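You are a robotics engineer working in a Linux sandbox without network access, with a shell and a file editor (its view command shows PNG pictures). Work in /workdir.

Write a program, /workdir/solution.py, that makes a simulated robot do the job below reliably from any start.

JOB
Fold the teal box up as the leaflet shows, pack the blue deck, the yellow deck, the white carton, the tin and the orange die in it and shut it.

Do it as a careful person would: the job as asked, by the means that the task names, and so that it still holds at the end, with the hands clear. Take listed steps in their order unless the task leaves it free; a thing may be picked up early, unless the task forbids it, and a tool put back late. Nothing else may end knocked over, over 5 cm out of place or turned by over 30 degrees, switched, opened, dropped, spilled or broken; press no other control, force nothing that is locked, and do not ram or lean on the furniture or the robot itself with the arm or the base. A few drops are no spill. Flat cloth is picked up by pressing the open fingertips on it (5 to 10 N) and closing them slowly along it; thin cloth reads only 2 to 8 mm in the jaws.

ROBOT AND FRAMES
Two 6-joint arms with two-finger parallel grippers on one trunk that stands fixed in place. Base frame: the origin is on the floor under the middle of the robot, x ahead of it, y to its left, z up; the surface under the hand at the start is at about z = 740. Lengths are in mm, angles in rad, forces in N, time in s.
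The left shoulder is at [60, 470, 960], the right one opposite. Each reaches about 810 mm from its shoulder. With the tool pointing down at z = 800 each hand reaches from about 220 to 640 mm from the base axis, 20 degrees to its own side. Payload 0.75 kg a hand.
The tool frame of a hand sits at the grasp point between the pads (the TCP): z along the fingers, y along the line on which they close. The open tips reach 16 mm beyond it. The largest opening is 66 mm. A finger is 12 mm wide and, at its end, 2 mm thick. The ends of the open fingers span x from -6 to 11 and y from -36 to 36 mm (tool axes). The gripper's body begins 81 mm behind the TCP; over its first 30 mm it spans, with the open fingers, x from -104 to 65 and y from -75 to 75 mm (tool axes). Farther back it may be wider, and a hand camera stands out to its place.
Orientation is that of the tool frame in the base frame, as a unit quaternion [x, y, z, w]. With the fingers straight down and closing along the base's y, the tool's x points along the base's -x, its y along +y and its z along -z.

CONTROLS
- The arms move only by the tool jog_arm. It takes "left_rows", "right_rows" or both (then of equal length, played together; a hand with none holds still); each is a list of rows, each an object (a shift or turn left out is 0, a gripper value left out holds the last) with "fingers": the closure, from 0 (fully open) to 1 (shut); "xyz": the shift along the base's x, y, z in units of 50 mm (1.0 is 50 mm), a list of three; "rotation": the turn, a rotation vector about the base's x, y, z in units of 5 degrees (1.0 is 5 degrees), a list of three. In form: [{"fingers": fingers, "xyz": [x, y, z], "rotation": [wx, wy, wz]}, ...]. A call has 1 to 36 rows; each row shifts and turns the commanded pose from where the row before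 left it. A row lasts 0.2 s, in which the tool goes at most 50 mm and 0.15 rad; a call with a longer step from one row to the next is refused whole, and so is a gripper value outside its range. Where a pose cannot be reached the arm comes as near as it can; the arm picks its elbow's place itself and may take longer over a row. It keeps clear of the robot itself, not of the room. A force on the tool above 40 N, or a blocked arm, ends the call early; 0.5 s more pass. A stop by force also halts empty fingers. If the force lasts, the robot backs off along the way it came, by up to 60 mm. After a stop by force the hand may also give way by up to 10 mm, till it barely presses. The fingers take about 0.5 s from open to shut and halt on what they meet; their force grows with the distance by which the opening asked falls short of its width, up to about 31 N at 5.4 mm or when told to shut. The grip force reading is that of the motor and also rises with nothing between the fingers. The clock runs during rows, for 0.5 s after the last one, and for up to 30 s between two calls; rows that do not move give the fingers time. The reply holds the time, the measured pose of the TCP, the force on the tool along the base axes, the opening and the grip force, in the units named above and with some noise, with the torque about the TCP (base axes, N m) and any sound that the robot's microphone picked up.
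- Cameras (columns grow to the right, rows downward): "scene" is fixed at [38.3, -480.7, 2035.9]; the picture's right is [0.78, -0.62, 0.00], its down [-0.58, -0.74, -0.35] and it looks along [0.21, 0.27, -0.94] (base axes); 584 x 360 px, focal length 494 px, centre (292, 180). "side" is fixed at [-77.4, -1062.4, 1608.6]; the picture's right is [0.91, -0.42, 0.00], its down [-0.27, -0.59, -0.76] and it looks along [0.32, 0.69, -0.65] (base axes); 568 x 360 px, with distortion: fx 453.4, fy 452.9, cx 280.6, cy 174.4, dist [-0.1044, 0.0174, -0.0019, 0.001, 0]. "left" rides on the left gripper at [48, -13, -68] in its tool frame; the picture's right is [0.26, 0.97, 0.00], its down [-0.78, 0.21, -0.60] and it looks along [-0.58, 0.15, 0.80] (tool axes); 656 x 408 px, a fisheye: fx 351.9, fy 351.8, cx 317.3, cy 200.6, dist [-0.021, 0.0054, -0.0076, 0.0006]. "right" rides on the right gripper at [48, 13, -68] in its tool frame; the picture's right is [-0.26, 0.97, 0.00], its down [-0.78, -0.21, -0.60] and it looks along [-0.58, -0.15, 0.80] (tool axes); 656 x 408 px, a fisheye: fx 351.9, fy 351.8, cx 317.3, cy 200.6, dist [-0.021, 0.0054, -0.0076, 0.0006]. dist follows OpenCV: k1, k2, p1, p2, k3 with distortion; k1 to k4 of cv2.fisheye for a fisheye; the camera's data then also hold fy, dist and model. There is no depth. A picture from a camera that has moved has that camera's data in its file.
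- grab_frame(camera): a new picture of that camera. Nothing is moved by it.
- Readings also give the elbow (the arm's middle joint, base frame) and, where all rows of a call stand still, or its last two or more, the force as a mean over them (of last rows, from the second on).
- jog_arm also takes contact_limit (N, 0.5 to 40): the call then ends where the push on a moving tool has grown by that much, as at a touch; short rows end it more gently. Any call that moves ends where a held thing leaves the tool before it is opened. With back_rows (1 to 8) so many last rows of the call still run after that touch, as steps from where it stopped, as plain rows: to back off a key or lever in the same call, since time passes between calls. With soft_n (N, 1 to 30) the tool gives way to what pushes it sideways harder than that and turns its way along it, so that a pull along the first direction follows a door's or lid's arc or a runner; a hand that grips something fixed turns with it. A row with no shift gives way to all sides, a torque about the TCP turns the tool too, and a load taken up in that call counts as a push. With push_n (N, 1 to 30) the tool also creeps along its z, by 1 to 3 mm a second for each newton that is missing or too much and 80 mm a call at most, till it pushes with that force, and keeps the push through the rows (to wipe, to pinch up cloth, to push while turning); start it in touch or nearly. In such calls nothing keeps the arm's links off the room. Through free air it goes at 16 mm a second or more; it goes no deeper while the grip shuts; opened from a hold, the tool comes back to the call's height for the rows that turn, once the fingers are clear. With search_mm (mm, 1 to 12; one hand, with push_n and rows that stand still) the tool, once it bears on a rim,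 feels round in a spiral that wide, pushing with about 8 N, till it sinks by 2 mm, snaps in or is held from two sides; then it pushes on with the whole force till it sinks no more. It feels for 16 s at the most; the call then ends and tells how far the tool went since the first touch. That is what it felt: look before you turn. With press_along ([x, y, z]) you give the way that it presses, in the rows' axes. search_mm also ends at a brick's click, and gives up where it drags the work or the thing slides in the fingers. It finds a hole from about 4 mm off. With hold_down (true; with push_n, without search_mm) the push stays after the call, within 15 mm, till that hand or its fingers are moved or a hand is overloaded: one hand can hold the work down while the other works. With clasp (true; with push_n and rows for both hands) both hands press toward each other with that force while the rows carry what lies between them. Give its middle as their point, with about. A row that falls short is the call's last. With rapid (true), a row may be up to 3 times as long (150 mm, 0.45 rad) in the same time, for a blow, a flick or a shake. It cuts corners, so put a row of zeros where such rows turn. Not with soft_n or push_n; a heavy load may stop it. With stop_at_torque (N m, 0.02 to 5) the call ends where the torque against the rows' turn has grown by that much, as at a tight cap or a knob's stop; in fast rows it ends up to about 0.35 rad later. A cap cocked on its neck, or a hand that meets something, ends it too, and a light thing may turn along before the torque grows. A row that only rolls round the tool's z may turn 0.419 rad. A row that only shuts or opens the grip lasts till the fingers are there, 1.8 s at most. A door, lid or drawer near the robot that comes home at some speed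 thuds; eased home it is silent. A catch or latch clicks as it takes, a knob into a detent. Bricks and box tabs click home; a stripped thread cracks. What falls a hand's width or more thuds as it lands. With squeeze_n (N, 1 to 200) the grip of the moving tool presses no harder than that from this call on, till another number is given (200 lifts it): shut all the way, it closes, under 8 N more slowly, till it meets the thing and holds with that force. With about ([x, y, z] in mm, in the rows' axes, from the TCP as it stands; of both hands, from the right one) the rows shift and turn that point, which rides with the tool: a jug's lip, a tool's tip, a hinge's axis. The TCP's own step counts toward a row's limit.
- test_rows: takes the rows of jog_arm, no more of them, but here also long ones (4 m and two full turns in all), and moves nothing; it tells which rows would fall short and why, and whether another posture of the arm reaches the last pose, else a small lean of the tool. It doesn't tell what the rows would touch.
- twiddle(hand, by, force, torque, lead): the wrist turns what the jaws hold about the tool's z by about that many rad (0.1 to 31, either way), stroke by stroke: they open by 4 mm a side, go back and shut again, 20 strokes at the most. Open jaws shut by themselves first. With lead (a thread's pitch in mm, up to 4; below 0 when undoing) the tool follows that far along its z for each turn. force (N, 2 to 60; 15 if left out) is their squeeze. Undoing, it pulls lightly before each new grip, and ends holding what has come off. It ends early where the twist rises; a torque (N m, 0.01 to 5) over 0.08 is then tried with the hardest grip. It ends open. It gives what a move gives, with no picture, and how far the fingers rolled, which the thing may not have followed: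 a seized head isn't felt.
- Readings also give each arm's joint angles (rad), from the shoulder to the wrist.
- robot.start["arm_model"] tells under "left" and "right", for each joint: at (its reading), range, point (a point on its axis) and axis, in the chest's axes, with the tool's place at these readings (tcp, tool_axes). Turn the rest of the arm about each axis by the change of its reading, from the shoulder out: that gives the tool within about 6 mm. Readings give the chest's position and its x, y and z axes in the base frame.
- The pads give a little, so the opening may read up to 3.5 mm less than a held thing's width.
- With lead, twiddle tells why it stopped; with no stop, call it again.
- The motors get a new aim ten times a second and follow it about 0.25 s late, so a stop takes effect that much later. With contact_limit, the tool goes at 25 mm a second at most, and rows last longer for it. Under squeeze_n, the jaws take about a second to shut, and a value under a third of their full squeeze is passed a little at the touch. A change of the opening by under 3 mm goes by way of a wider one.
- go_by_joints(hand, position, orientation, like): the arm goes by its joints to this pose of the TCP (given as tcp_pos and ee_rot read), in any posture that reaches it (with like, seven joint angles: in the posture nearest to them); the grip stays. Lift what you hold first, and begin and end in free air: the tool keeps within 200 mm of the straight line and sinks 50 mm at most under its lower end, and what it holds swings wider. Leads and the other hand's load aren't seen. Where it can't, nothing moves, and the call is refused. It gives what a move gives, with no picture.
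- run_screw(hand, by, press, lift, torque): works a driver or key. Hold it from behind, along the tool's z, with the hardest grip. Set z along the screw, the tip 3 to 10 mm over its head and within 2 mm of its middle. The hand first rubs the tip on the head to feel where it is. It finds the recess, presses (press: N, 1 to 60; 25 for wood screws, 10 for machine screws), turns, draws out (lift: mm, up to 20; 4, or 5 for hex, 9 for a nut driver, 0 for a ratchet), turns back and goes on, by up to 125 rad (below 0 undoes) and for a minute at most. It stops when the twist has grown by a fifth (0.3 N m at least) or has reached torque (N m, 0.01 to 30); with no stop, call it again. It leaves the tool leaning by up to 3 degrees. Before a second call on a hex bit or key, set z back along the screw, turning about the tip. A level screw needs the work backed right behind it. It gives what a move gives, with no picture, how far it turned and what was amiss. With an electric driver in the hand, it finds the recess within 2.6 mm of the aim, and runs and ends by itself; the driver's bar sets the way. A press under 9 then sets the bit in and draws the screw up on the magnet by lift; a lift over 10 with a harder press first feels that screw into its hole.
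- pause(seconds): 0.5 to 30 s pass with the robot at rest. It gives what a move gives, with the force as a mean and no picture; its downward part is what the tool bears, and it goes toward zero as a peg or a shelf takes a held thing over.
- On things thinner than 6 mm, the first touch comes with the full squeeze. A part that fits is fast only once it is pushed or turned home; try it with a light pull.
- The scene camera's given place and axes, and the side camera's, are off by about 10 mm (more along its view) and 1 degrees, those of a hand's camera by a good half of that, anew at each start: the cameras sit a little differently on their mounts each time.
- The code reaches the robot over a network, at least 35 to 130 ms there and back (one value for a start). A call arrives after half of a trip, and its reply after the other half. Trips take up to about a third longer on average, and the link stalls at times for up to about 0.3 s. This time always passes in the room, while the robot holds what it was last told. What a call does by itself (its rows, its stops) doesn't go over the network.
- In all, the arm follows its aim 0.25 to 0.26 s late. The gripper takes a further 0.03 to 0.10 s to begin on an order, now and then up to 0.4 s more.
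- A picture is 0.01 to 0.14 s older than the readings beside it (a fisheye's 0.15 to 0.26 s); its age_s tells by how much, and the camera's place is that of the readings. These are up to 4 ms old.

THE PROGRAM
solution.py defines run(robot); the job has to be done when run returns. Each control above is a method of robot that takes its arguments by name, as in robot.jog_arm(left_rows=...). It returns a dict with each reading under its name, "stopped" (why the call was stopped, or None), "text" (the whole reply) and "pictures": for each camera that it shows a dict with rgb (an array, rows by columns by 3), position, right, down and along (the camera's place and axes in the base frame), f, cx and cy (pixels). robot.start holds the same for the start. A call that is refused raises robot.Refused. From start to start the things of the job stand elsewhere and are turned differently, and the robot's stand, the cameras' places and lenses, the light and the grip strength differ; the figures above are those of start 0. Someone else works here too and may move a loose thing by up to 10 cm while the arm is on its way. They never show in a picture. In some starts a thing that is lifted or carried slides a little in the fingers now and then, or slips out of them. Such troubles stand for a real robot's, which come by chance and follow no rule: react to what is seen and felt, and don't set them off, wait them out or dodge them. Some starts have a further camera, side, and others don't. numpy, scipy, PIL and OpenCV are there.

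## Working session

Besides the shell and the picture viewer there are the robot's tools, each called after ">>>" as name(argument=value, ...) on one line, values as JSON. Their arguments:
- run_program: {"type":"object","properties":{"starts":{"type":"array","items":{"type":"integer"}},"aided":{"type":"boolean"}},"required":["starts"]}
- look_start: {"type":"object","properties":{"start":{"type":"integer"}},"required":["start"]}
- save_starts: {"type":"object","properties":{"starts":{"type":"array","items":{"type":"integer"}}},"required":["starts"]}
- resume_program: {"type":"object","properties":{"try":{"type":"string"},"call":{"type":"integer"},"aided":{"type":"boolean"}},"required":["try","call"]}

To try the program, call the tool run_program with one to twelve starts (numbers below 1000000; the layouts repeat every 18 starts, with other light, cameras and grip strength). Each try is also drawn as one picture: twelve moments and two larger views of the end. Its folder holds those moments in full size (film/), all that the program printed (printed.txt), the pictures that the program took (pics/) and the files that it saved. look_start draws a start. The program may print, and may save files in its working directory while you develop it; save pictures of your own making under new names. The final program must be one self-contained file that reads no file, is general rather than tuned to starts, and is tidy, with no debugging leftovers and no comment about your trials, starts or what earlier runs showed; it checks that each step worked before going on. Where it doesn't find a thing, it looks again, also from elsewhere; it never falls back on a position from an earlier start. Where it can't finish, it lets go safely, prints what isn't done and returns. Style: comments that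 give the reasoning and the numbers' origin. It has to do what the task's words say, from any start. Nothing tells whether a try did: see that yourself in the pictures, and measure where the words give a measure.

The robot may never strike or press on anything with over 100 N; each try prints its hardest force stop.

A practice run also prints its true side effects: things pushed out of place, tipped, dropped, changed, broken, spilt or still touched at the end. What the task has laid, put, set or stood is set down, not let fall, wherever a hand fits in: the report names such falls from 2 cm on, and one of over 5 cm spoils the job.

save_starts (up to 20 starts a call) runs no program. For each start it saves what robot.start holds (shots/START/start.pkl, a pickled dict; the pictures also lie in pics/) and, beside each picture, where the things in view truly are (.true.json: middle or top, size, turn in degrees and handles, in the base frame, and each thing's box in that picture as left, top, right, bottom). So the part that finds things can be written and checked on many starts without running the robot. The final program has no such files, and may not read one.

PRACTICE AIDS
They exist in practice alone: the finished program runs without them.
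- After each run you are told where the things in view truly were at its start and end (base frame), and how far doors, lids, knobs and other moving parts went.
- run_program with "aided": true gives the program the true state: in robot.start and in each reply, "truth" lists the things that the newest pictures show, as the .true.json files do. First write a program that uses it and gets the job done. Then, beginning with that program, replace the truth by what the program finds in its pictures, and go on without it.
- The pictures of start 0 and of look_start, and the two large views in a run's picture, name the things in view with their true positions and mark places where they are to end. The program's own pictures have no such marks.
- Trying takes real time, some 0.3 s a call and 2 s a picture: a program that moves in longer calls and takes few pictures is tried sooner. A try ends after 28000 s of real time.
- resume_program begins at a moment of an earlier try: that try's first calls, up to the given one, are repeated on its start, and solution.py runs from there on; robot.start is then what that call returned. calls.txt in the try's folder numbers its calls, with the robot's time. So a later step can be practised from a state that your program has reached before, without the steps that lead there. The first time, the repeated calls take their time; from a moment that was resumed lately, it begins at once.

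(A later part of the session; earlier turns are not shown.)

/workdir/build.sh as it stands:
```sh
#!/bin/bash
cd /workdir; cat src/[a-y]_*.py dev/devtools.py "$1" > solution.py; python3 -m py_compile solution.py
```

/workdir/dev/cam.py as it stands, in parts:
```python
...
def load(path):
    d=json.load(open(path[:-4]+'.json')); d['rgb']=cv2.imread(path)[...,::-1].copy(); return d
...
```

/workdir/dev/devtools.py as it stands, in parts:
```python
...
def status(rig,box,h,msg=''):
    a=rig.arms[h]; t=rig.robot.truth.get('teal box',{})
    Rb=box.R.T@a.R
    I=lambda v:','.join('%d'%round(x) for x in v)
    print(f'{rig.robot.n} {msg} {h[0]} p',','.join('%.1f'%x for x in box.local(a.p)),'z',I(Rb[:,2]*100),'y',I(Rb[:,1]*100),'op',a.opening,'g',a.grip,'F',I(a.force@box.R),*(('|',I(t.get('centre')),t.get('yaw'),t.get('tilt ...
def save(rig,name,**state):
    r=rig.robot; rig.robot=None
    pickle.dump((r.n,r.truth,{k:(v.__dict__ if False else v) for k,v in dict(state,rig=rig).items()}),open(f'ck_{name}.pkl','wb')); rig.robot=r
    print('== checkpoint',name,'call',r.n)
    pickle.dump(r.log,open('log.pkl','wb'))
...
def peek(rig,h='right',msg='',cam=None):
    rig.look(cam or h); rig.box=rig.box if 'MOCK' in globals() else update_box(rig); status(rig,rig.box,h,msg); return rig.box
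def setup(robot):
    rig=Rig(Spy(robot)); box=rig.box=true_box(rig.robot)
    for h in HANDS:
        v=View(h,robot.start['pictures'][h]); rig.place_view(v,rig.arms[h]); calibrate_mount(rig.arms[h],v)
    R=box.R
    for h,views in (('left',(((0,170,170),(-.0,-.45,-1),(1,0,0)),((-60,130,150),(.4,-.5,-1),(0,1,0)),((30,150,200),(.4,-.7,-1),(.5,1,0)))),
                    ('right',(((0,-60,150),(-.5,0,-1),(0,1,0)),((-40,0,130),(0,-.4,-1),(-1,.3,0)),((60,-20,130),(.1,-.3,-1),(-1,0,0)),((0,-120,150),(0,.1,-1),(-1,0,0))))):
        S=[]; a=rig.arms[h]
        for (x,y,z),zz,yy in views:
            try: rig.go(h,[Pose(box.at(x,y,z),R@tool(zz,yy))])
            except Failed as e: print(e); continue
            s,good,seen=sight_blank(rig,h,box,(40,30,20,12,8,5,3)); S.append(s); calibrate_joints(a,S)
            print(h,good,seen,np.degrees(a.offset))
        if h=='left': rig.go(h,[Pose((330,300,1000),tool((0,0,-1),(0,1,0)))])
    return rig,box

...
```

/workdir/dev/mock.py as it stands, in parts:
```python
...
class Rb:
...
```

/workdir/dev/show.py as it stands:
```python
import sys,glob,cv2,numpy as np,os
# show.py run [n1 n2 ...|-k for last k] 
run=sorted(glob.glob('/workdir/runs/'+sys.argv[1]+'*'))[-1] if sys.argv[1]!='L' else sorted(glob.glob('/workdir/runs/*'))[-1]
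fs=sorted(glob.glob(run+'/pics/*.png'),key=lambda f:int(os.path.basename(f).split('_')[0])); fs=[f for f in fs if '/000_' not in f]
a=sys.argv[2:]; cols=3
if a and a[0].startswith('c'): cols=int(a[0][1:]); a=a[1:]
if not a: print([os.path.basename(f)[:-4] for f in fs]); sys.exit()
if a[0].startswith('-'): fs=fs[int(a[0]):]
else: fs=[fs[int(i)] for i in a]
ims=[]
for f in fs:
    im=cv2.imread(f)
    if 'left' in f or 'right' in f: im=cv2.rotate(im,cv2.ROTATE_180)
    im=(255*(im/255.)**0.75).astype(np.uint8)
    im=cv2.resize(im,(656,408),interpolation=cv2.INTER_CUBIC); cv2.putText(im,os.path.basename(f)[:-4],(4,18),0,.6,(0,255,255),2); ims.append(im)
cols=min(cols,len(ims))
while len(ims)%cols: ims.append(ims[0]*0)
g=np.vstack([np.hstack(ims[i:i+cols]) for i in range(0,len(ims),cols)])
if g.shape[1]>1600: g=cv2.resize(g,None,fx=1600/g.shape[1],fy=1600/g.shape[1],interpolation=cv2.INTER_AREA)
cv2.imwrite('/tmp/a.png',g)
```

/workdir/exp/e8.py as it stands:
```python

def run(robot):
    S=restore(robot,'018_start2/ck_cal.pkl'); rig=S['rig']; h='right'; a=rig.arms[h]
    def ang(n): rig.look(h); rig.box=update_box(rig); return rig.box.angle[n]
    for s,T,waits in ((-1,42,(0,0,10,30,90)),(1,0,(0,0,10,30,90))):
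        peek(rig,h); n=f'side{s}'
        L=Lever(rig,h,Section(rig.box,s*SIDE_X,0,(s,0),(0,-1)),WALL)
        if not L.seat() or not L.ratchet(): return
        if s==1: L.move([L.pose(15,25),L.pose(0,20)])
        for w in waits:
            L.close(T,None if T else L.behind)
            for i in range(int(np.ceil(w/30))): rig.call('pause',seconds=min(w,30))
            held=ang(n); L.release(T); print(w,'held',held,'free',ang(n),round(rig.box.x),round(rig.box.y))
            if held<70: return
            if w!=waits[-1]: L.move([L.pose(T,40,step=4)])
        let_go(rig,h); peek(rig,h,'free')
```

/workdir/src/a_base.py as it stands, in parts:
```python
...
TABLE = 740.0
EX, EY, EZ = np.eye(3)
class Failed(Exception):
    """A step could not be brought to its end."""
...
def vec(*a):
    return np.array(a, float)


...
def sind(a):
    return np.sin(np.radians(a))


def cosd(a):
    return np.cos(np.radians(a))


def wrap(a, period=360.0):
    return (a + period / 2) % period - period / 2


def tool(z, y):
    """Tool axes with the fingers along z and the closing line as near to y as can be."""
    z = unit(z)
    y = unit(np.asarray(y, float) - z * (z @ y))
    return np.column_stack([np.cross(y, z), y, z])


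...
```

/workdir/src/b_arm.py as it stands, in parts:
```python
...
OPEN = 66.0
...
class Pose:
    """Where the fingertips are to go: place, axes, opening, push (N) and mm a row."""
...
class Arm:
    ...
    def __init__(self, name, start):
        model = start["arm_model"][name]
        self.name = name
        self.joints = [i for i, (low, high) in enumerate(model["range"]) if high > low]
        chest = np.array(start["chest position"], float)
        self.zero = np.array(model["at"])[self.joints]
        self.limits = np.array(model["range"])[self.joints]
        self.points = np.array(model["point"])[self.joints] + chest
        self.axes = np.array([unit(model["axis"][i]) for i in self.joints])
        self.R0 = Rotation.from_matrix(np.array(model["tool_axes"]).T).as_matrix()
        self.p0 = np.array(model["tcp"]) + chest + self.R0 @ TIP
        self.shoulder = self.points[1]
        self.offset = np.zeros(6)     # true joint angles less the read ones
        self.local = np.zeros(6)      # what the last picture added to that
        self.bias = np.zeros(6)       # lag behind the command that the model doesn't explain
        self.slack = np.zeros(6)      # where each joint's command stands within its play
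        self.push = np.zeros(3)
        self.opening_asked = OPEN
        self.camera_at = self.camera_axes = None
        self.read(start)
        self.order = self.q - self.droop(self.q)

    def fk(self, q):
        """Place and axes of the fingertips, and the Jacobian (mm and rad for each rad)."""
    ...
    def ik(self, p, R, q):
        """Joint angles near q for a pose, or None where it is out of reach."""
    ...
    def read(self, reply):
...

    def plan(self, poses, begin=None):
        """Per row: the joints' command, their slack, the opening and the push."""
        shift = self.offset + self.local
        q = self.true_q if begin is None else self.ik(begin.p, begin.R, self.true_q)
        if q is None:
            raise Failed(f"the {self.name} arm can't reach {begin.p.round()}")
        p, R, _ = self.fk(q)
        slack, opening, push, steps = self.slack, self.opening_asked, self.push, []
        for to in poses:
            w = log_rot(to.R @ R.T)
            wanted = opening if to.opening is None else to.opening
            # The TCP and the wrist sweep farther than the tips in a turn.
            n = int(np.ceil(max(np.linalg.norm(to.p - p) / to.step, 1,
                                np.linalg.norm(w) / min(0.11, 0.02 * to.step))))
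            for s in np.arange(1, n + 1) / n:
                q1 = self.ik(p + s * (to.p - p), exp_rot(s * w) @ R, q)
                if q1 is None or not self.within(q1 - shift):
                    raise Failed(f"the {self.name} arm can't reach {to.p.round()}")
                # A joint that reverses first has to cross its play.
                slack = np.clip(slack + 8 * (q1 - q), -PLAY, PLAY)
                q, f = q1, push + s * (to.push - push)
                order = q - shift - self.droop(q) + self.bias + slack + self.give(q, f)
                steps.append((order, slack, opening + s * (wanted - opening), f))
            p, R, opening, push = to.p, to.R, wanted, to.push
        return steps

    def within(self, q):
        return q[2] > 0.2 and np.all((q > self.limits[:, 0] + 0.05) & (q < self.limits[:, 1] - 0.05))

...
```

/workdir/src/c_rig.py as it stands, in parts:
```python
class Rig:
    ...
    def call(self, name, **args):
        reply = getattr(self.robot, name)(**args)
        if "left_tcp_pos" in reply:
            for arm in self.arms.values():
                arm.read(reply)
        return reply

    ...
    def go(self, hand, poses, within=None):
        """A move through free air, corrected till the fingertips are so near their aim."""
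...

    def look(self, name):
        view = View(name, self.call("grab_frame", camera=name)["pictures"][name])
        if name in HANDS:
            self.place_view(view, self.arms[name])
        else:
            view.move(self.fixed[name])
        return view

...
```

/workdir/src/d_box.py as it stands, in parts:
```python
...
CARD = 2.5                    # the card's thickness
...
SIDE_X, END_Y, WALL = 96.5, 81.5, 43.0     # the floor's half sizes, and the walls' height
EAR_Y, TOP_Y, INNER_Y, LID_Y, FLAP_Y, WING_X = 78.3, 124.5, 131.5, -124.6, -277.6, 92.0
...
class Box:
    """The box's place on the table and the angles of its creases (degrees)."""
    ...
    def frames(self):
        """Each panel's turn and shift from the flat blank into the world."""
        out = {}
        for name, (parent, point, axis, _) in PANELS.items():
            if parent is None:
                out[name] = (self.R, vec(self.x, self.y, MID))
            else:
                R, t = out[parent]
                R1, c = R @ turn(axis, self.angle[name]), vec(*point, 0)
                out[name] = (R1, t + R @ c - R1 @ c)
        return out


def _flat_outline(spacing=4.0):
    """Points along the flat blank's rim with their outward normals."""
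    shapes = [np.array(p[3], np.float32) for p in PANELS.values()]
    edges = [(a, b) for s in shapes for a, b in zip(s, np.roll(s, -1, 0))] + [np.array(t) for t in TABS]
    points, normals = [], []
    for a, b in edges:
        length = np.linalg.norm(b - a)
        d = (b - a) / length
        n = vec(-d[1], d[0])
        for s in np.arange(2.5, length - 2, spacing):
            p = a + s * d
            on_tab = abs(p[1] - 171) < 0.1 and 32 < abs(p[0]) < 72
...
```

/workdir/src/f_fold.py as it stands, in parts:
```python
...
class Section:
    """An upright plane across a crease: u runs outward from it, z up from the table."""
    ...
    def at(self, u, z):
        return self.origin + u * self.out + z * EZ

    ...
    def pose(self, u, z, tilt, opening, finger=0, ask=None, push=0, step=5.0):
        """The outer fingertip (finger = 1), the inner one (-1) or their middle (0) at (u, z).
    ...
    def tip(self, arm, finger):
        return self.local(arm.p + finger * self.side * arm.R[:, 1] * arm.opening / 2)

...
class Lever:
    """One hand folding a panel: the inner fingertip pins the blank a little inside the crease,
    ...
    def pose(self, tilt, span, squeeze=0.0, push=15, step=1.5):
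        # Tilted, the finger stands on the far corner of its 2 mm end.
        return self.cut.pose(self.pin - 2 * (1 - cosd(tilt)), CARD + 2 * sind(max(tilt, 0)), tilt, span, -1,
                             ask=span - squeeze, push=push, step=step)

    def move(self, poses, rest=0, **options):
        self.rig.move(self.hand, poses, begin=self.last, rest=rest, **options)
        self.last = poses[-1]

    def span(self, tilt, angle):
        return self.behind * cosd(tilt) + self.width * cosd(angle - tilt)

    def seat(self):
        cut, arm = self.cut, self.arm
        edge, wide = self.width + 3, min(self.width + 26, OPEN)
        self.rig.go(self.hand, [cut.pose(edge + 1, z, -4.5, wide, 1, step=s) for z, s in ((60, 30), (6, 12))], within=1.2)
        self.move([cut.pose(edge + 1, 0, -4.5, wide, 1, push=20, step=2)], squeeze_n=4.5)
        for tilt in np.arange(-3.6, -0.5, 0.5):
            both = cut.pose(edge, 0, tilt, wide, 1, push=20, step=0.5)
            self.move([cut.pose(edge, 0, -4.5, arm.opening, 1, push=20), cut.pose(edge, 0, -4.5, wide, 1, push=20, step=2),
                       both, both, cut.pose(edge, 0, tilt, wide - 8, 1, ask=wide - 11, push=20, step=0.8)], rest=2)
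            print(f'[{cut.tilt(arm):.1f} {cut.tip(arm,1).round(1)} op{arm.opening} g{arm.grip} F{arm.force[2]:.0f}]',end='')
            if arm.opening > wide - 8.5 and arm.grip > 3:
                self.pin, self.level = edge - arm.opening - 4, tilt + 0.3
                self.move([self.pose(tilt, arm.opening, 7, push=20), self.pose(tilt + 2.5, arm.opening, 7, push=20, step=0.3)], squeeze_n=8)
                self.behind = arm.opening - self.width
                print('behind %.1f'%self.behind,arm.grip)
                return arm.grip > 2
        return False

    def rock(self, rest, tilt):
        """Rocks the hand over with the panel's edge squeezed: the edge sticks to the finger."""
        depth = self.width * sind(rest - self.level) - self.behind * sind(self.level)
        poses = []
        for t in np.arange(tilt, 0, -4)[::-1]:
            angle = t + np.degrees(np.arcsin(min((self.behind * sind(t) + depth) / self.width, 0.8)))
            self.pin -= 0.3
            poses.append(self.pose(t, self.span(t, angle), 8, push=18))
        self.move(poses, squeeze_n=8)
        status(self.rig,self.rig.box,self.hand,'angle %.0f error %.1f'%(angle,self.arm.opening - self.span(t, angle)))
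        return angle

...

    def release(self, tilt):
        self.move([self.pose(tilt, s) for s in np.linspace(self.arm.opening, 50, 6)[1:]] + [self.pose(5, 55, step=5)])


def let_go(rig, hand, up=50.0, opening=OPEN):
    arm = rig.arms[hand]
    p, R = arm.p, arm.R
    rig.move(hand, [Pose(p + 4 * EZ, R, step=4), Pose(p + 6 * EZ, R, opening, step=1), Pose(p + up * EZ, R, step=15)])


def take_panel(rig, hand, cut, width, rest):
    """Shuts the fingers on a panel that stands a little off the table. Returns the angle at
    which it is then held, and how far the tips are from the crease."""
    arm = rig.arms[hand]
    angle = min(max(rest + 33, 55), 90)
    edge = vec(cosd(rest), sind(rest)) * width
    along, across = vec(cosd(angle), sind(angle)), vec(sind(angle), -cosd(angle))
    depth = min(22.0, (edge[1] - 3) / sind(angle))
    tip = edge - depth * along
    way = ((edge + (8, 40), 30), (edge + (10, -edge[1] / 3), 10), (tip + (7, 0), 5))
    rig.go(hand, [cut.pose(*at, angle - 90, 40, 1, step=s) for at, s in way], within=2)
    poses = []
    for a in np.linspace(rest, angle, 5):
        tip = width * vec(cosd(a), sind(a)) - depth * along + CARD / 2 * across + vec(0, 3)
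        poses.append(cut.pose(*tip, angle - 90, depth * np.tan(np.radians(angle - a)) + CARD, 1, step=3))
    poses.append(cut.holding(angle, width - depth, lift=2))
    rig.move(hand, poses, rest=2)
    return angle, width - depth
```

View /tmp/a.png

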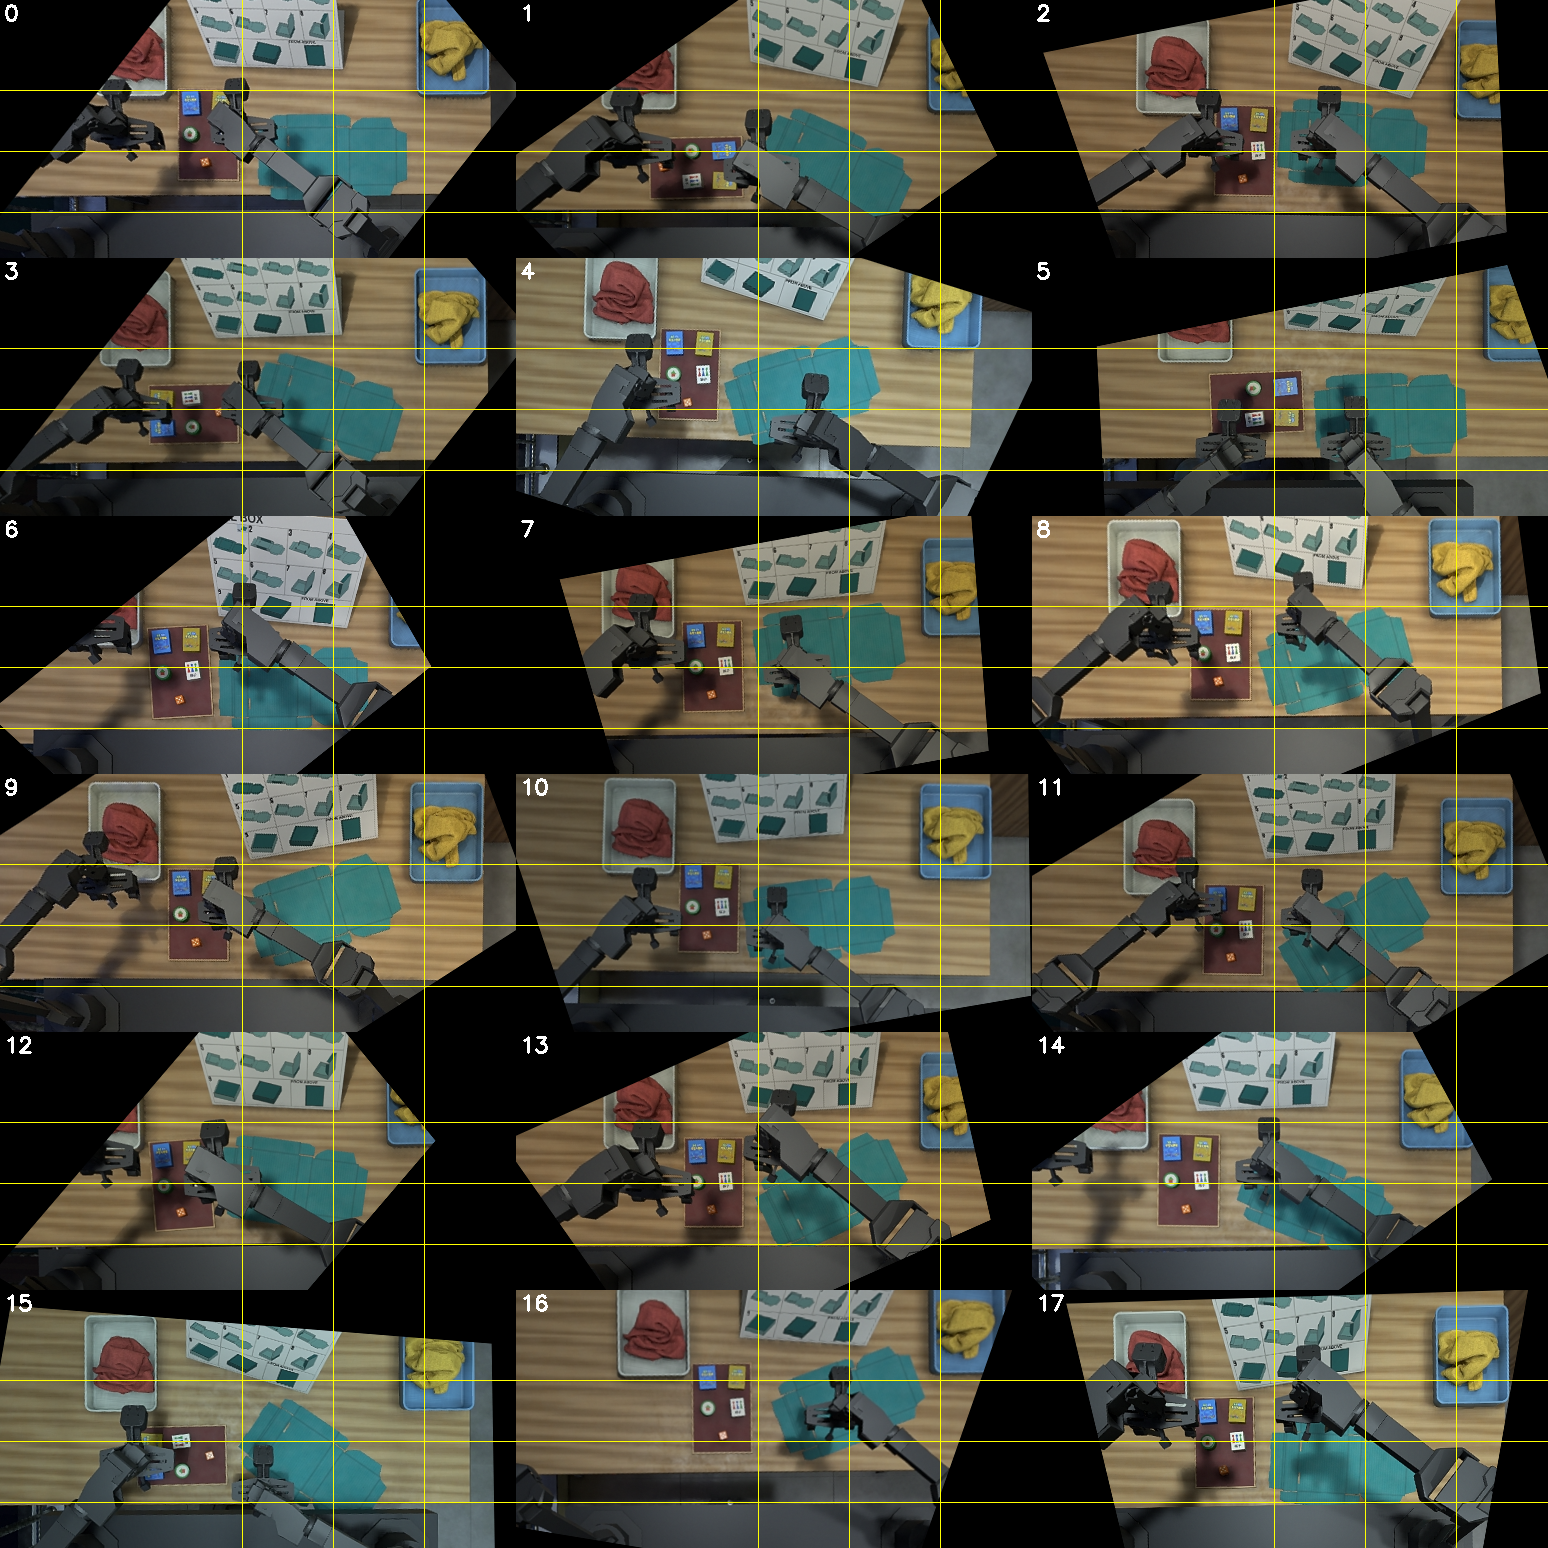

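```bash
cd /workdir && python3 - <<'EOF'
s=open('src/f_fold.py').read()
i=s.index('    def rock('); j=s.index('    def release(')
new='''    def rock(self, rest, tilt, squeeze):
        """Rocks the hand over with the panel's edge squeezed: the edge sticks to the finger."""
        depth = self.width * sind(rest - self.level) - self.behind * sind(self.level)
        poses = []
        for t in np.arange(tilt, 0, -4)[::-1]:
            angle = t + np.degrees(np.arcsin(min((self.behind * sind(t) + depth) / self.width, 0.85)))
            self.pin -= 0.3
            poses.append(self.pose(t, self.span(t, angle), 7, push=21))
        self.move(poses, squeeze_n=squeeze)
        status(self.rig,self.rig.box,self.hand,'angle %.0f error %.1f'%(angle,self.arm.opening - self.span(t, angle)))
        if 'MOCK' not in globals(): peek(self.rig,self.hand,'  ')
        return angle

    def bite(self, tilt, rest):
        """Lets the panel spring back, and takes its edge again, farther up the finger."""
        level = self.level + rest / 8
        poses = [self.pose(tilt, OPEN, step=3), self.pose(level, OPEN, step=4)]
        # A pin farther from the crease makes the panel outrun the hand by more.
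        room = min(OPEN - 1.5 - self.span(0, rest), 25 - self.behind)
        if rest > 20 and room > 3:
            for self.pin in (self.pin, self.pin - room - 1):
                poses.append(self.pose(level, OPEN, push=0, step=3))
                poses[-1].p += 3 * EZ
            self.behind += room
        self.move(poses + [self.pose(level, OPEN), self.pose(level, self.span(level, rest), 7, push=21)], rest=2, squeeze_n=5)
        status(self.rig,self.rig.box,self.hand,'bite %.1f %.1f'%(self.behind,self.arm.opening - self.span(level, rest)))

    def ratchet(self):
        rest = 0
        for tilt, squeeze in ((16, 8), (38, 2.5)):
            rest = 0.56 * (self.rock(rest, tilt, squeeze) - 12)
            self.bite(tilt, rest)
        self.rock(rest, 42, 2.5)
        return True

    def close(self, tilt, to=None):
        to = to or 0.62 * self.behind * cosd(tilt)
        self.move([self.pose(tilt, s, 1, push=22) for s in np.linspace(self.arm.opening, to, 10)[1:]], rest=2, squeeze_n=8)
        status(self.rig,self.rig.box,self.hand,'closed')

'''
s=s[:i]+new+s[j:]
open('src/f_fold.py','w').write(s)
s=open('exp/e8.py').read()
s=s.replace("L.move([L.pose(15,25),L.pose(0,20)])","L.move([L.pose(25,30),L.pose(0,28)],squeeze_n=8)").replace("L.pose(T,40,step=4)","L.pose(T,45,step=4)")
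open('exp/e8.py','w').write(s)
s=open('dev/devtools.py').read()
s=s.replace("'z',I(Rb[:,2]*100),'y',I(Rb[:,1]*100),","'z',I(Rb[:,2]*100),")
open('dev/devtools.py','w').write(s)
EOF
./build.sh exp/e8.py; python3 dev/mock.py 2 2>&1 | tail -3
```

```text
mock ok
```

>>> resume_program(try="018_start2", call=15, aided=true)

```text
start 2: the program crashed; ended at 285 s after 58 calls; force stops 0; side effects: none; picture: runs/028_start2/film.png
truly, at the start (base frame, mm): teal box middle [419.0, -180.0, 741.0], turned 177.0 degrees; blue deck middle [484.0, 151.0, 758.0], turned -87.0 degrees; teal box inside top [418.0, -182.0, 743.0], turned 177.0 degrees; yellow deck middle [483.0, 55.0, 758.0], turned -94.0 degrees; white carton middle [383.0, 56.0, 762.0], turned -85.0 degrees; tin middle [384.0, 152.0, 761.0], turned -90.0 degrees; orange die middle [293.0, 104.0, 761.0], turned -76.0 degrees; red parts board middle [388.0, 104.0, 744.0], turned -90.0 degrees; teal box right side middle [301.0, -174.0, 741.0], turned to 0.0 degrees (shut 90.0, open 0.0); teal box inner wall middle [427.0, -28.0, 741.0], turned to 0.0 degrees (shut 90.0, open 0.0); teal box right front ear middle [306.0, -69.0, 741.0], turned to -0.0 degrees (shut 90.0, open 0.0); teal box wall top middle [425.0, -52.0, 741.0], turned to -0.0 degrees (shut 90.0, open 0.0); teal box front wall middle [424.0, -77.0, 741.0], turned to -0.0 degrees (shut 90.0, open 0.0); teal box right back ear middle [295.0, -276.0, 741.0], turned to 0.0 degrees (shut 90.0, open 0.0); teal box back wall middle [413.0, -283.0, 741.0], turned to -0.0 degrees (shut 90.0, open 0.0); teal box left side middle [537.0, -187.0, 741.0], turned to 0.0 degrees (shut 90.0, open 0.0)
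truly, at the end (base frame, mm): teal box middle [446.0, -174.0, 742.0], turned 180.0 degrees; blue deck middle [484.0, 152.0, 758.0], turned -87.0 degrees; teal box inside top [446.0, -176.0, 743.0], turned 180.0 degrees; yellow deck middle [483.0, 56.0, 758.0], turned -94.0 degrees; white carton middle [383.0, 57.0, 762.0], turned -85.0 degrees; tin middle [384.0, 153.0, 761.0], turned -90.0 degrees; orange die middle [294.0, 105.0, 761.0], turned -76.0 degrees; teal box left side middle [564.0, -175.0, 742.0], turned to 0.4 degrees (shut 90.0, open 0.0); teal box left front ear middle [565.0, -70.0, 742.0], turned to 0.2 degrees (shut 90.0, open 0.0); teal box left back ear middle [563.0, -278.0, 742.0], turned to 0.2 degrees (shut 90.0, open 0.0); teal box front wall middle [447.0, -71.0, 742.0], turned to 0.2 degrees (shut 90.0, open 0.0); teal box back wall middle [445.0, -278.0, 742.0], turned to -0.0 degrees (shut 90.0, open 0.0); box leaflet middle [716.0, -262.0, 873.0], turned -106.0 degrees; teal box wall top middle [447.0, -46.0, 742.0], turned to 0.1 degrees (shut 90.0, open 0.0); teal box inner wall middle [447.0, -22.0, 742.0], turned to 0.1 degrees (shut 90.0, open 0.0); teal box left lid wing middle [553.0, -379.0, 742.0], turned to 0.0 degrees (shut 90.0, open 0.0)
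truly, parts that move: teal box right side turns from 90 (shut) to 0 (open) degrees: 0 at the start, 0 to 139.6 on the way, 78.7 at the end; teal box inner wall turns from 90 (shut) to 0 (open) degrees: 0 at the start, 0 to 0.1 on the way, 0.1 at the end; teal box right front ear turns from 90 (shut) to 0 (open) degrees: -0 at the start, -10.2 to -0 on the way, -1.2 at the end; teal box wall top turns from 90 (shut) to 0 (open) degrees: -0 at the start, -0 to 0.1 on the way, 0.1 at the end; teal box front wall turns from 90 (shut) to 0 (open) degrees: -0 at the start, -0 to 0.4 on the way, 0.2 at the end; teal box right back ear turns from 90 (shut) to 0 (open) degrees: 0 at the start, -10.2 to 0.1 on the way, -1.2 at the end; teal box back wall turns from 90 (shut) to 0 (open) degrees: -0 at the start, -0 to 0.1 on the way, -0 at the end; teal box left side turns from 90 (shut) to 0 (open) degrees: 0 at the start, 0 to 0.4 on the way, 0.4 at the end
[-3.6 [47.3 -0.6] op55.8 g0.0 F11][-3.1 [46.8 -0.8] op57.0 g3.3 F13][-2.7 [46.7 -0.6] op64.6 g3.9 F14]behind 20.9 6.1
28 angle 27 error -0.6 r p -106.6,-0.8,11.1 z -29,0,-96 op 61.7 g 6.6 F -9,-7,23
29    r p -103.5,-2.6,11.1 z -29,0,-96 op 61.7 g 6.6 F -9,-7,23 | 416,-178,741 177.0 0 {side-1=29}
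30 bite 20.9 0.1 r p -104.5,-1.2,1.7 z 2,-1,-100 op 63.4 g 5.1 F -6,-3,18
31 angle 68 error -1.8 r p -92.6,0.5,19.1 z -62,0,-78 op 51.8 g 2.7 F -9,-5,17
32    r p -97.4,-2.8,19.1 z -62,1,-78 op 51.8 g 2.7 F -9,-5,17 | 421,-174,741 178.0 0 {side-1=64}
33 bite 25.0 1.0 r p -96.5,-4.9,3.2 z -3,-1,-100 op 63.3 g 6.0 F -5,-5,22
34 angle 100 error -8.4 r p -77.7,-4.4,14.0 z -67,1,-74 op 32.8 g 0.0 F -6,-4,13
35    r p -82.7,-2.6,14.0 z -67,1,-74 op 32.8 g 0.0 F -6,-4,13 | 426,-176,741 178.0 0 {side-1=110}
36 closed r p -75.8,-1.7,8.0 z -68,1,-74 op 15.5 g 7.3 F -11,-6,20
0 held 139.6 free 74.0 430 -175
41 closed r p -78.5,-2.0,7.3 z -68,1,-74 op 12.6 g 6.7 F -9,-6,19
0 held 137.6 free 77.4 434 -174
46 closed r p -81.9,-2.4,7.0 z -67,2,-74 op 11.3 g 2.5 F -6,-2,15
10 held 135.3 free 78.6 437 -173
52 closed r p -84.4,-2.7,6.4 z -67,3,-74 op 9.5 g 5.2 F -8,-4,18
30 held 129.8 free 78.7 442 -174
58 closed r p -89.3,-0.5,5.6 z -67,4,-74 op 8.4 g 0.0 F -6,-3,16
90 held 124.1 free 78.7 446 -174
66 free r p -113.4,3.4,56.9 z -8,2,-100 op 65.7 g 0.0 F 0,0,-2 | 446,-174,742 180.0 0 {side-1=79}
67  r p -113.4,3.4,56.9 z -8,2,-100 op 65.7 g 0.0 F 0,0,-2 | 446,-174,742 180.0 0 {side-1=79}
Traceback (most recent call last):
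  File "solution.py", line 778, in run
    if not L.seat() or not L.ratchet(): return
           ~~~~~~^^
  File "solution.py", line 610, in seat
    self.move([cut.pose(edge + 1, 0, -4.5, wide, 1, push=20, step=2)], squeeze_n=4.5)
    ~~~~~~~~~^^^^^^^^^^^^^^^^^^^^^^^^^^^^^^^^^^^^^^^^^^^^^^^^^^^^^^^^^^^^^^^^^^^^^^^^
  File "solution.py", line 600, in move
    self.rig.move(self.hand, poses, begin=self.last, rest=rest, **options)
    ~~~~~~~~~~~~~^^^^^^^^^^^^^^^^^^^^^^^^^^^^^^^^^^^^^^^^^^^^^^^^^^^^^^^^^
  File "solution.py", line 312, in move
    steps = self.arms[hand].plan(poses, begin)
  File "solution.py", line 243, in plan
    raise Failed(f"the {self.name} arm can't reach {to.p.round()}")
sol.Failed: the right arm can't reach [ 557. -175.  743.]
```

```bash
cd /workdir && python3 - <<'EOF'
import pickle,numpy as np
st=pickle.load(open('shots/2/start.pkl','rb'))
print(np.round(st['arm_model']['right']['range'],2).tolist(), np.round(st['arm_model']['right']['axis'],2).tolist(),st['arm_model']['right']['at'])
s=open('src/b_arm.py').read()
s=s.replace('''    def within(self, q):''','''    def postures(self, pose):
        """The joint angles, with the elbow up and the wrist not flipped, that reach a pose."""
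        found = []
        d = pose.p - self.shoulder
        for roll in (-2.0, 0.0, 2.0):
            q = self.ik(pose.p, pose.R, np.r_[self.heading(d), 0.3, 1.4, 0.0, 1.4, roll])
            if q is not None and abs(q[3]) < 1.9 and q[4] > 0.2:
                q[5] = wrap(q[5], 2 * np.pi)
                if self.within(q - self.offset - self.local):
                    return q
        return None

    def heading(self, d):
        ahead = self.p0 - self.shoulder
        return self.zero[0] + self.axes[0, 2] * wrap(np.arctan2(d[1], d[0]) - np.arctan2(ahead[1], ahead[0]), 2 * np.pi)

    def reaches(self, poses):
        """Whether the arm can get to the first pose and go on from there through the others."""
        q = self.postures(poses[0])
        try:
            return q is not None and bool(self.plan([Pose(p.p, p.R, step=60) for p in poses], q=q))
        except Failed:
            return False

    def within(self, q):''')
s=s.replace('''    def plan(self, poses, begin=None):''','''    def plan(self, poses, begin=None, q=None):''')
s=s.replace('''        q = self.true_q if begin is None else self.ik(begin.p, begin.R, self.true_q)
''','''        if q is None:
            q = self.true_q if begin is None else self.ik(begin.p, begin.R, self.true_q)
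''')
open('src/b_arm.py','w').write(s)
s=open('src/c_rig.py').read()
s=s.replace('''    def look(self, name):''','''    def travel(self, hand, poses, clear=75.0, within=None):
        """Goes to the first pose by way of the joints, with the tips so far over the table, and
        then on through the others."""
        arm, first = self.arms[hand], poses[0]
        a, b = arm.true_q, arm.postures(first)
        if b is None:
            raise Failed(f"the {hand} arm can't reach {first.p.round()}")
        count = int(np.abs(b - a).max() / 0.3) + 1
        way = []
        for s in np.arange(count + 1) / count:
            p, R, _ = arm.fk(a + s * (b - a))
            p[2] = max(p[2], TABLE + clear)
            way.append(Pose(p, R, first.opening if s else None, step=45))
        self.go(hand, way + poses, within)

    def look(self, name):''')
open('src/c_rig.py','w').write(s)
s=open('src/d_box.py').read()
s=s.replace('''        return out


def _flat''','''        return out

    def bent(self, angles):
        other = Box(self.x, self.y, self.yaw)
        other.angle = {**self.angle, **angles}
        return other

    def holding(self, name, x, y, along, side, opening=0.0, step=5.0):
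        """Fingers that lie along a panel, their tips at (x, y) of the flat blank."""
        R, t = self.frames()[name]
        return Pose(R @ vec(x, y, 0) + t, tool(R @ vec(*along, 0), side * R[:, 2]), opening, step=step)


def _flat''')
open('src/d_box.py','w').write(s)
s=open('src/f_fold.py').read()
s=s.replace('''        self.rig.go(self.hand, [cut.pose(edge + 1, z, -4.5, wide, 1, step=s) for z, s in ((60, 30), (6, 12))], within=1.2)
''','''        self.rig.travel(self.hand, [cut.pose(edge + 1, z, -4.5, wide, 1, step=s) for z, s in ((60, 30), (6, 12))], within=1.2)
''')
s=s.replace('''        if 'MOCK' not in globals(): peek(self.rig,self.hand,'  ')\n''','')
s=s.replace('''        status(self.rig,self.rig.box,self.hand,'angle %.0f error %.1f'%(angle,self.arm.opening - self.span(t, angle)))''','''        print('rock %.0f %.1f g%.0f'%(angle,self.arm.opening - self.span(t, angle),self.arm.grip),end='; ')''')
s=s.replace('''        status(self.rig,self.rig.box,self.hand,'bite %.1f %.1f'%(self.behind,self.arm.opening - self.span(level, rest)))''','''        print('bite %.1f %.1f'%(self.behind,self.arm.opening - self.span(level, rest)),end='; ')''')
s=s.replace('''        status(self.rig,self.rig.box,self.hand,'closed')''','''        print('closed',self.arm.opening,self.arm.grip)''')
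s=s.replace('''            print(f'[{cut.tilt(arm):.1f} {cut.tip(arm,1).round(1)} op{arm.opening} g{arm.grip} F{arm.force[2]:.0f}]',end='')\n''','''            print('.',end='')\n''')
s=s.replace("print('behind %.1f'%self.behind,arm.grip)","print('behind %.1f'%self.behind,arm.grip,end='; ')")
i=s.index('def take_panel(')
s=s[:i]+'''def slide_blank(rig, hand, box, goal):
    """Drags the blank under both fingertips."""
    def pose(b, z, push, step):
        return Pose(b.at(0, -50, CARD + z), b.R @ tool(-EZ, EY), OPEN, (0, 0, -push), step)
    # It first leaves the board, and then turns.
    half = Box(box.x, min(box.y - 10, (box.y + goal.y) / 2), box.yaw)
    rig.travel(hand, [pose(box, 50, 0, 30), pose(box, 5, 0, 12)], within=2)
    rig.move(hand, [pose(box, 0, 18, 3), pose(half, 0, 18, 8), pose(goal, 0, 18, 4), pose(goal, 5, 0, 3), pose(goal, 70, 0, 20)])


def fold_ear(rig, hand, box, s, end):
    name, arm = f"{'front' if end > 0 else 'back'} ear{s}", rig.arms[hand]
    for side in (1, -1):
        def pose(angle, up=17, opening=0.0, step=5.0):
            return box.bent({name: angle}).holding(name, s * (SIDE_X + up), end * (EAR_Y + 32), (-s, 0), side, opening, step)
        now = box.angle[name]
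        arc = [pose(a) for a in np.linspace(now, 150, 7)]
        if arm.reaches(arc):
            break
    rig.travel(hand, [pose(now, 70, 30), pose(now, 17, 30, 12)], within=1.5)
    rig.move(hand, [pose(now, opening=0)], rest=4, squeeze_n=15)
    rig.move(hand, arc)
    peek(rig,hand,name)
    rig.call("pause", seconds=5)
    rig.move(hand, [pose(120), pose(90), pose(90, opening=24), pose(90, opening=24), pose(90, 75, 24, 15)])
'''
open('src/f_fold.py','w').write(s)
s=open('dev/devtools.py').read()
s=s.replace("rig.go(h,[Pose(box.at(x,y,z),R@tool(zz,yy))])","rig.travel(h,[Pose(box.at(x,y,z),R@tool(zz,yy))])")
s+='''
def over(rig,h='right',msg='',y=-40):
    b=rig.box
    rig.travel(h,[Pose(b.at(0,y,140),b.R@tool((0,0,-1),(-1,0,0)),OPEN)]); return peek(rig,h,msg)
def lever(rig,x,y,out,width,hold=5,tilt=42):
    h='right'; a=rig.arms[h]
    for cam in ((out[1],-out[0]),(-out[1],out[0])):
        cut=Section(rig.box,x,y,out,cam)
        if a.reaches([cut.pose(width-30,0,t,0) for t in (-4,20,tilt)]): break
    L=Lever(rig,h,cut,width)
    if L.seat() or 'MOCK' in globals():
        L.ratchet(); L.close(tilt); peek(rig,h,'held'); rig.call('pause',seconds=hold); L.release(tilt)
    let_go(rig,h,60); return peek(rig,h,'free')
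'''
open('dev/devtools.py','w').write(s)
EOF
cat > exp/e10.py <<'EOF'

def run(robot):
    rig,box=setup(robot); h='right'; a=rig.arms[h]
    x=np.clip(box.x,375,415); goal=Box(x,-185-.9*(x-375),0)
    slide_blank(rig,h,box,goal); rig.box=goal; peek(rig,h,'slid'); save(rig,'slid')
    for s in (-1,1):
        lever(rig,s*SIDE_X,0,(s,0),WALL)
        if 'MOCK' in globals(): rig.box.angle[f'side{s}']=76
    save(rig,'sides')
    for s,end in ((1,1),(1,-1),(-1,-1),(-1,1)):
        fold_ear(rig,h,rig.box,s,end); peek(rig,h,'free')
    over(rig); save(rig,'ears')
EOF
./build.sh exp/e10.py; for s in 2 6 16; do python3 dev/mock.py $s 2>&1 | tail -3; done
```

```text
[[-3.05, 3.05], [-1.82, 1.22], [0.0, 0.0], [0.03, 3.11], [-3.05, 3.05], [-1.83, 2.2], [-3.05, 3.05]] [[0.0, 0.0, 1.0], [-0.78, 0.63, 0.0], [0.0, 0.0, 0.0], [-0.78, 0.63, 0.0], [0.63, 0.78, -0.05], [-0.78, 0.63, 0.0], [-0.01, -0.02, -1.0]] [0.88977, 0.20019, 0.0, 1.41983, 0.00035, 1.54252, 0.88296]
    depth = self.width * sind(rest - self.level) - self.behind * sind(self.level)
                              ~~~~~^~~~~~~~~~~~
TypeError: unsupported operand type(s) for -: 'int' and 'NoneType'
    depth = self.width * sind(rest - self.level) - self.behind * sind(self.level)
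                              ~~~~~^~~~~~~~~~~~
TypeError: unsupported operand type(s) for -: 'int' and 'NoneType'
    depth = self.width * sind(rest - self.level) - self.behind * sind(self.level)
                              ~~~~~^~~~~~~~~~~~
TypeError: unsupported operand type(s) for -: 'int' and 'NoneType'
```

```bash
cd /workdir && sed -i "s/if arm.opening > wide - 8.5 and arm.grip > 3:/if arm.opening > wide - 8.5 and arm.grip > 3 or 'MOCK' in globals():/" src/f_fold.py && ./build.sh exp/e10.py; for s in 2 6 16; do python3 dev/mock.py $s 2>&1 | tail -3; done
```

```text
  File "/workdir/solution.py", line 358, in travel
    raise Failed(f"the {hand} arm can't reach {first.p.round()}")
sol.Failed: the right arm can't reach [ 528. -111.  809.]
  File "/workdir/solution.py", line 358, in travel
    raise Failed(f"the {hand} arm can't reach {first.p.round()}")
sol.Failed: the right arm can't reach [488. -75. 809.]
  File "/workdir/solution.py", line 358, in travel
    raise Failed(f"the {hand} arm can't reach {first.p.round()}")
sol.Failed: the right arm can't reach [ 528. -111.  809.]
```

```bash
cd /workdir && python3 - <<'EOF'
s=open('src/f_fold.py').read()
s=s.replace("box.bent({name: angle})","box.bent({name: angle, f'side{s}': 89})").replace("[pose(now, 70, 30), pose(now, 17, 30, 12)]","[pose(now, 70, 40), pose(now, 17, 40, 12)]")
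s=s.replace("pose(90, opening=24), pose(90, opening=24), pose(90, 75, 24, 15)","pose(90, opening=30), pose(90, opening=30), pose(90, 75, 30, 15)")
open('src/f_fold.py','w').write(s)
EOF
./build.sh exp/e10.py; for s in 2 6 16; do python3 dev/mock.py $s 2>&1 | tail -2; done
```

```text
mock ok
mock ok
mock ok
```

>>> run_program(starts=[2], aided=true)

```text
start 2: the program ran to its end; ended at 313 s after 100 calls; force stops 0; side effects: none; picture: runs/029_start2/film.png
truly, at the start (base frame, mm): teal box middle [419.0, -180.0, 741.0], turned 177.0 degrees; blue deck middle [484.0, 151.0, 758.0], turned -87.0 degrees; teal box inside top [418.0, -182.0, 743.0], turned 177.0 degrees; yellow deck middle [483.0, 55.0, 758.0], turned -94.0 degrees; white carton middle [383.0, 56.0, 762.0], turned -85.0 degrees; tin middle [384.0, 152.0, 761.0], turned -90.0 degrees; orange die middle [293.0, 104.0, 761.0], turned -76.0 degrees; red parts board middle [388.0, 104.0, 744.0], turned -90.0 degrees; teal box right side middle [301.0, -174.0, 741.0], turned to 0.0 degrees (shut 90.0, open 0.0); teal box inner wall middle [427.0, -28.0, 741.0], turned to 0.0 degrees (shut 90.0, open 0.0); teal box right front ear middle [306.0, -69.0, 741.0], turned to -0.0 degrees (shut 90.0, open 0.0); teal box wall top middle [425.0, -52.0, 741.0], turned to -0.0 degrees (shut 90.0, open 0.0); teal box front wall middle [424.0, -77.0, 741.0], turned to -0.0 degrees (shut 90.0, open 0.0); teal box right back ear middle [295.0, -276.0, 741.0], turned to 0.0 degrees (shut 90.0, open 0.0); teal box back wall middle [413.0, -283.0, 741.0], turned to -0.0 degrees (shut 90.0, open 0.0); teal box left side middle [537.0, -187.0, 741.0], turned to 0.0 degrees (shut 90.0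, open 0.0)
truly, at the end (base frame, mm): teal box middle [333.0, -249.0, 741.0], turned 159.0 degrees; blue deck middle [484.0, 151.0, 758.0], turned -87.0 degrees; teal box inside top [332.0, -251.0, 743.0], turned 159.0 degrees; yellow deck middle [483.0, 55.0, 758.0], turned -94.0 degrees; white carton middle [383.0, 56.0, 762.0], turned -85.0 degrees; tin middle [384.0, 152.0, 761.0], turned -90.0 degrees; orange die middle [293.0, 104.0, 761.0], turned -76.0 degrees; teal box right back ear middle [232.0, -301.0, 765.0], turned to 75.1 degrees (shut 90.0, open 0.0); teal box back wall middle [295.0, -346.0, 742.0], turned to 0.0 degrees (shut 90.0, open 0.0); teal box right side middle [240.0, -214.0, 763.0], turned to 83.8 degrees (shut 90.0, open 0.0); teal box left side middle [443.0, -292.0, 744.0], turned to 7.2 degrees (shut 90.0, open 0.0); teal box left back ear middle [405.0, -388.0, 744.0], turned to 0.2 degrees (shut 90.0, open 0.0); teal box right front ear middle [295.0, -135.0, 765.0], turned to 55.9 degrees (shut 90.0, open 0.0); teal box front wall middle [370.0, -153.0, 742.0], turned to 0.9 degrees (shut 90.0, open 0.0); teal box lid middle [260.0, -437.0, 742.0], turned to -0.0 degrees (shut 90.0, open 0.0); teal box wall top middle [379.0, -130.0, 742.0], turned to 0.0 degrees (shut 90.0, open 0.0)
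truly, parts that move: teal box right side turns from 90 (shut) to 0 (open) degrees: 0 at the start, 0 to 142.7 on the way, 83.8 at the end; teal box inner wall turns from 90 (shut) to 0 (open) degrees: 0 at the start, 0 to 0 on the way, -0 at the end; teal box right front ear turns from 90 (shut) to 0 (open) degrees: -0 at the start, -18.5 to 113.7 on the way, 55.9 at the end; teal box wall top turns from 90 (shut) to 0 (open) degrees: -0 at the start, -0 to -0 on the way, 0 at the end; teal box front wall turns from 90 (shut) to 0 (open) degrees: -0 at the start, -0 to 1 on the way, 0.9 at the end; teal box right back ear turns from 90 (shut) to 0 (open) degrees: 0 at the start, -18.4 to 132.1 on the way, 75.1 at the end; teal box back wall turns from 90 (shut) to 0 (open) degrees: -0 at the start, -0.9 to 0.5 on the way, 0 at the end; teal box left side turns from 90 (shut) to 0 (open) degrees: 0 at the start, 0 to 26.7 on the way, 7.2 at the end
left 240 246 [ 0.1 -0.9  2.  -1.2 -1.  -2.1]
left 151 151 [ 0.   0.1  0.4 -1.1 -0.5 -2.1]
left 147 148 [-0.1  0.7 -0.2 -0.8 -0.3 -2.3]
right 160 174 [ 1.   1.6 -2.6 -0.7  1.2  4.7]
right 126 139 [ 0.6  0.8 -1.1 -0.7  0.6  4. ]
right 134 136 [ 0.4  0.5 -0.6 -0.5  0.3  3.5]
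right 151 152 [ 0.6  0.6 -0.9 -0.6  0.5  3.7]
20 slid r p 3.1,-62.2,74.6 z 0,0,-100 op 66.1 g 0.0 F 0,0,-2 | 415,-211,741 179.0 0 {}
== checkpoint slid call 20
..behind 17.4 6.7; rock 26 -0.8 g7; bite 17.4 0.2; rock 65 -1.2 g1; bite 25.0 0.8; rock 100 -9.0 g0; closed 16.3 6.4
32 held r p -75.8,-5.3,8.1 z -69,-2,-73 op 16.3 g 6.4 F -8,-3,21 | 419,-206,741 179.0 0 {side-1=140, front ear-1=-12, back ear-1=-12}
36 free r p -98.1,-3.7,69.3 z -9,0,-100 op 65.4 g 0.0 F 0,0,-2 | 422,-205,741 179.0 0 {side-1=83, front ear-1=-6, back ear-1=-6}
....behind 17.5 7.4; rock 25 -0.2 g7; bite 17.5 0.4; rock 63 -9.0 g0; bite 25.0 2.2; rock 100 -6.0 g0; closed 10.3 0.1
56 held r p 78.1,5.5,7.2 z 68,0,-73 op 10.3 g 0.1 F 4,2,20 | 412,-210,741 178.0 0 {side-1=83, front ear-1=-6, side1=8}
60 free r p 102.2,5.0,62.9 z 7,0,-100 op 66.3 g 0.0 F 0,0,-2 | 411,-210,741 178.0 0 {side-1=83, side1=7}
== checkpoint sides call 60
70 front ear1 r p 82.3,48.2,18.1 z -1,-2,-100 op 0.0 g 11.6 F -3,-2,1 | 411,-210,741 178.0 0 {side-1=83, front ear-1=-6, side1=7}
73 free r p 65.1,75.5,71.7 z -2,-2,-100 op 29.8 g 0.1 F 0,0,-2 | 411,-210,741 178.0 0 {side-1=83, front ear-1=-6, side1=7}
78 back ear1 r p 79.9,-48.7,17.8 z -4,1,-100 op 0.1 g 16.9 F -4,-2,0 | 411,-210,741 178.0 0 {side-1=83, back ear-1=-5, side1=7}
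81 free r p 66.4,-80.3,74.2 z -3,-1,-100 op 30.1 g 0.1 F 0,0,-2 | 411,-210,741 178.0 0 {side-1=83, back ear-1=-5, side1=7}
87 back ear-1 r p -69.4,-53.0,19.3 z 3,-3,-100 op 1.9 g 15.6 F 2,1,-2 | 382,-190,742 -164.0 1 {side-1=89, front ear-1=-6, back ear-1=132}
90 free r p -61.5,-86.1,79.3 z 2,-2,-100 op 30.1 g 0.0 F 0,0,-2 | 382,-188,742 -164.0 0 {side-1=84, front ear-1=-6, back ear-1=75, side1=7}
95 front ear-1 r p -71.4,69.5,16.2 z 0,1,-100 op 2.2 g 15.5 F 1,2,-3 | 333,-252,742 159.0 0 {side-1=91, front ear-1=114, back ear-1=75, side1=7}
98 free r p -77.7,97.6,76.1 z 0,0,-100 op 30.1 g 0.1 F 0,0,-2 | 333,-249,741 159.0 0 {side-1=84, front ear-1=56, back ear-1=75, side1=7}
100  r p 1.7,-41.6,141.5 z 0,0,-100 op 65.8 g 0.1 F 2,3,0 | 333,-249,741 159.0 0 {side-1=84, front ear-1=56, back ear-1=75, side1=7}
== checkpoint ears call 100
```

```bash
cd /workdir; python3 dev/show.py L -9
```

```text
(no output)
```

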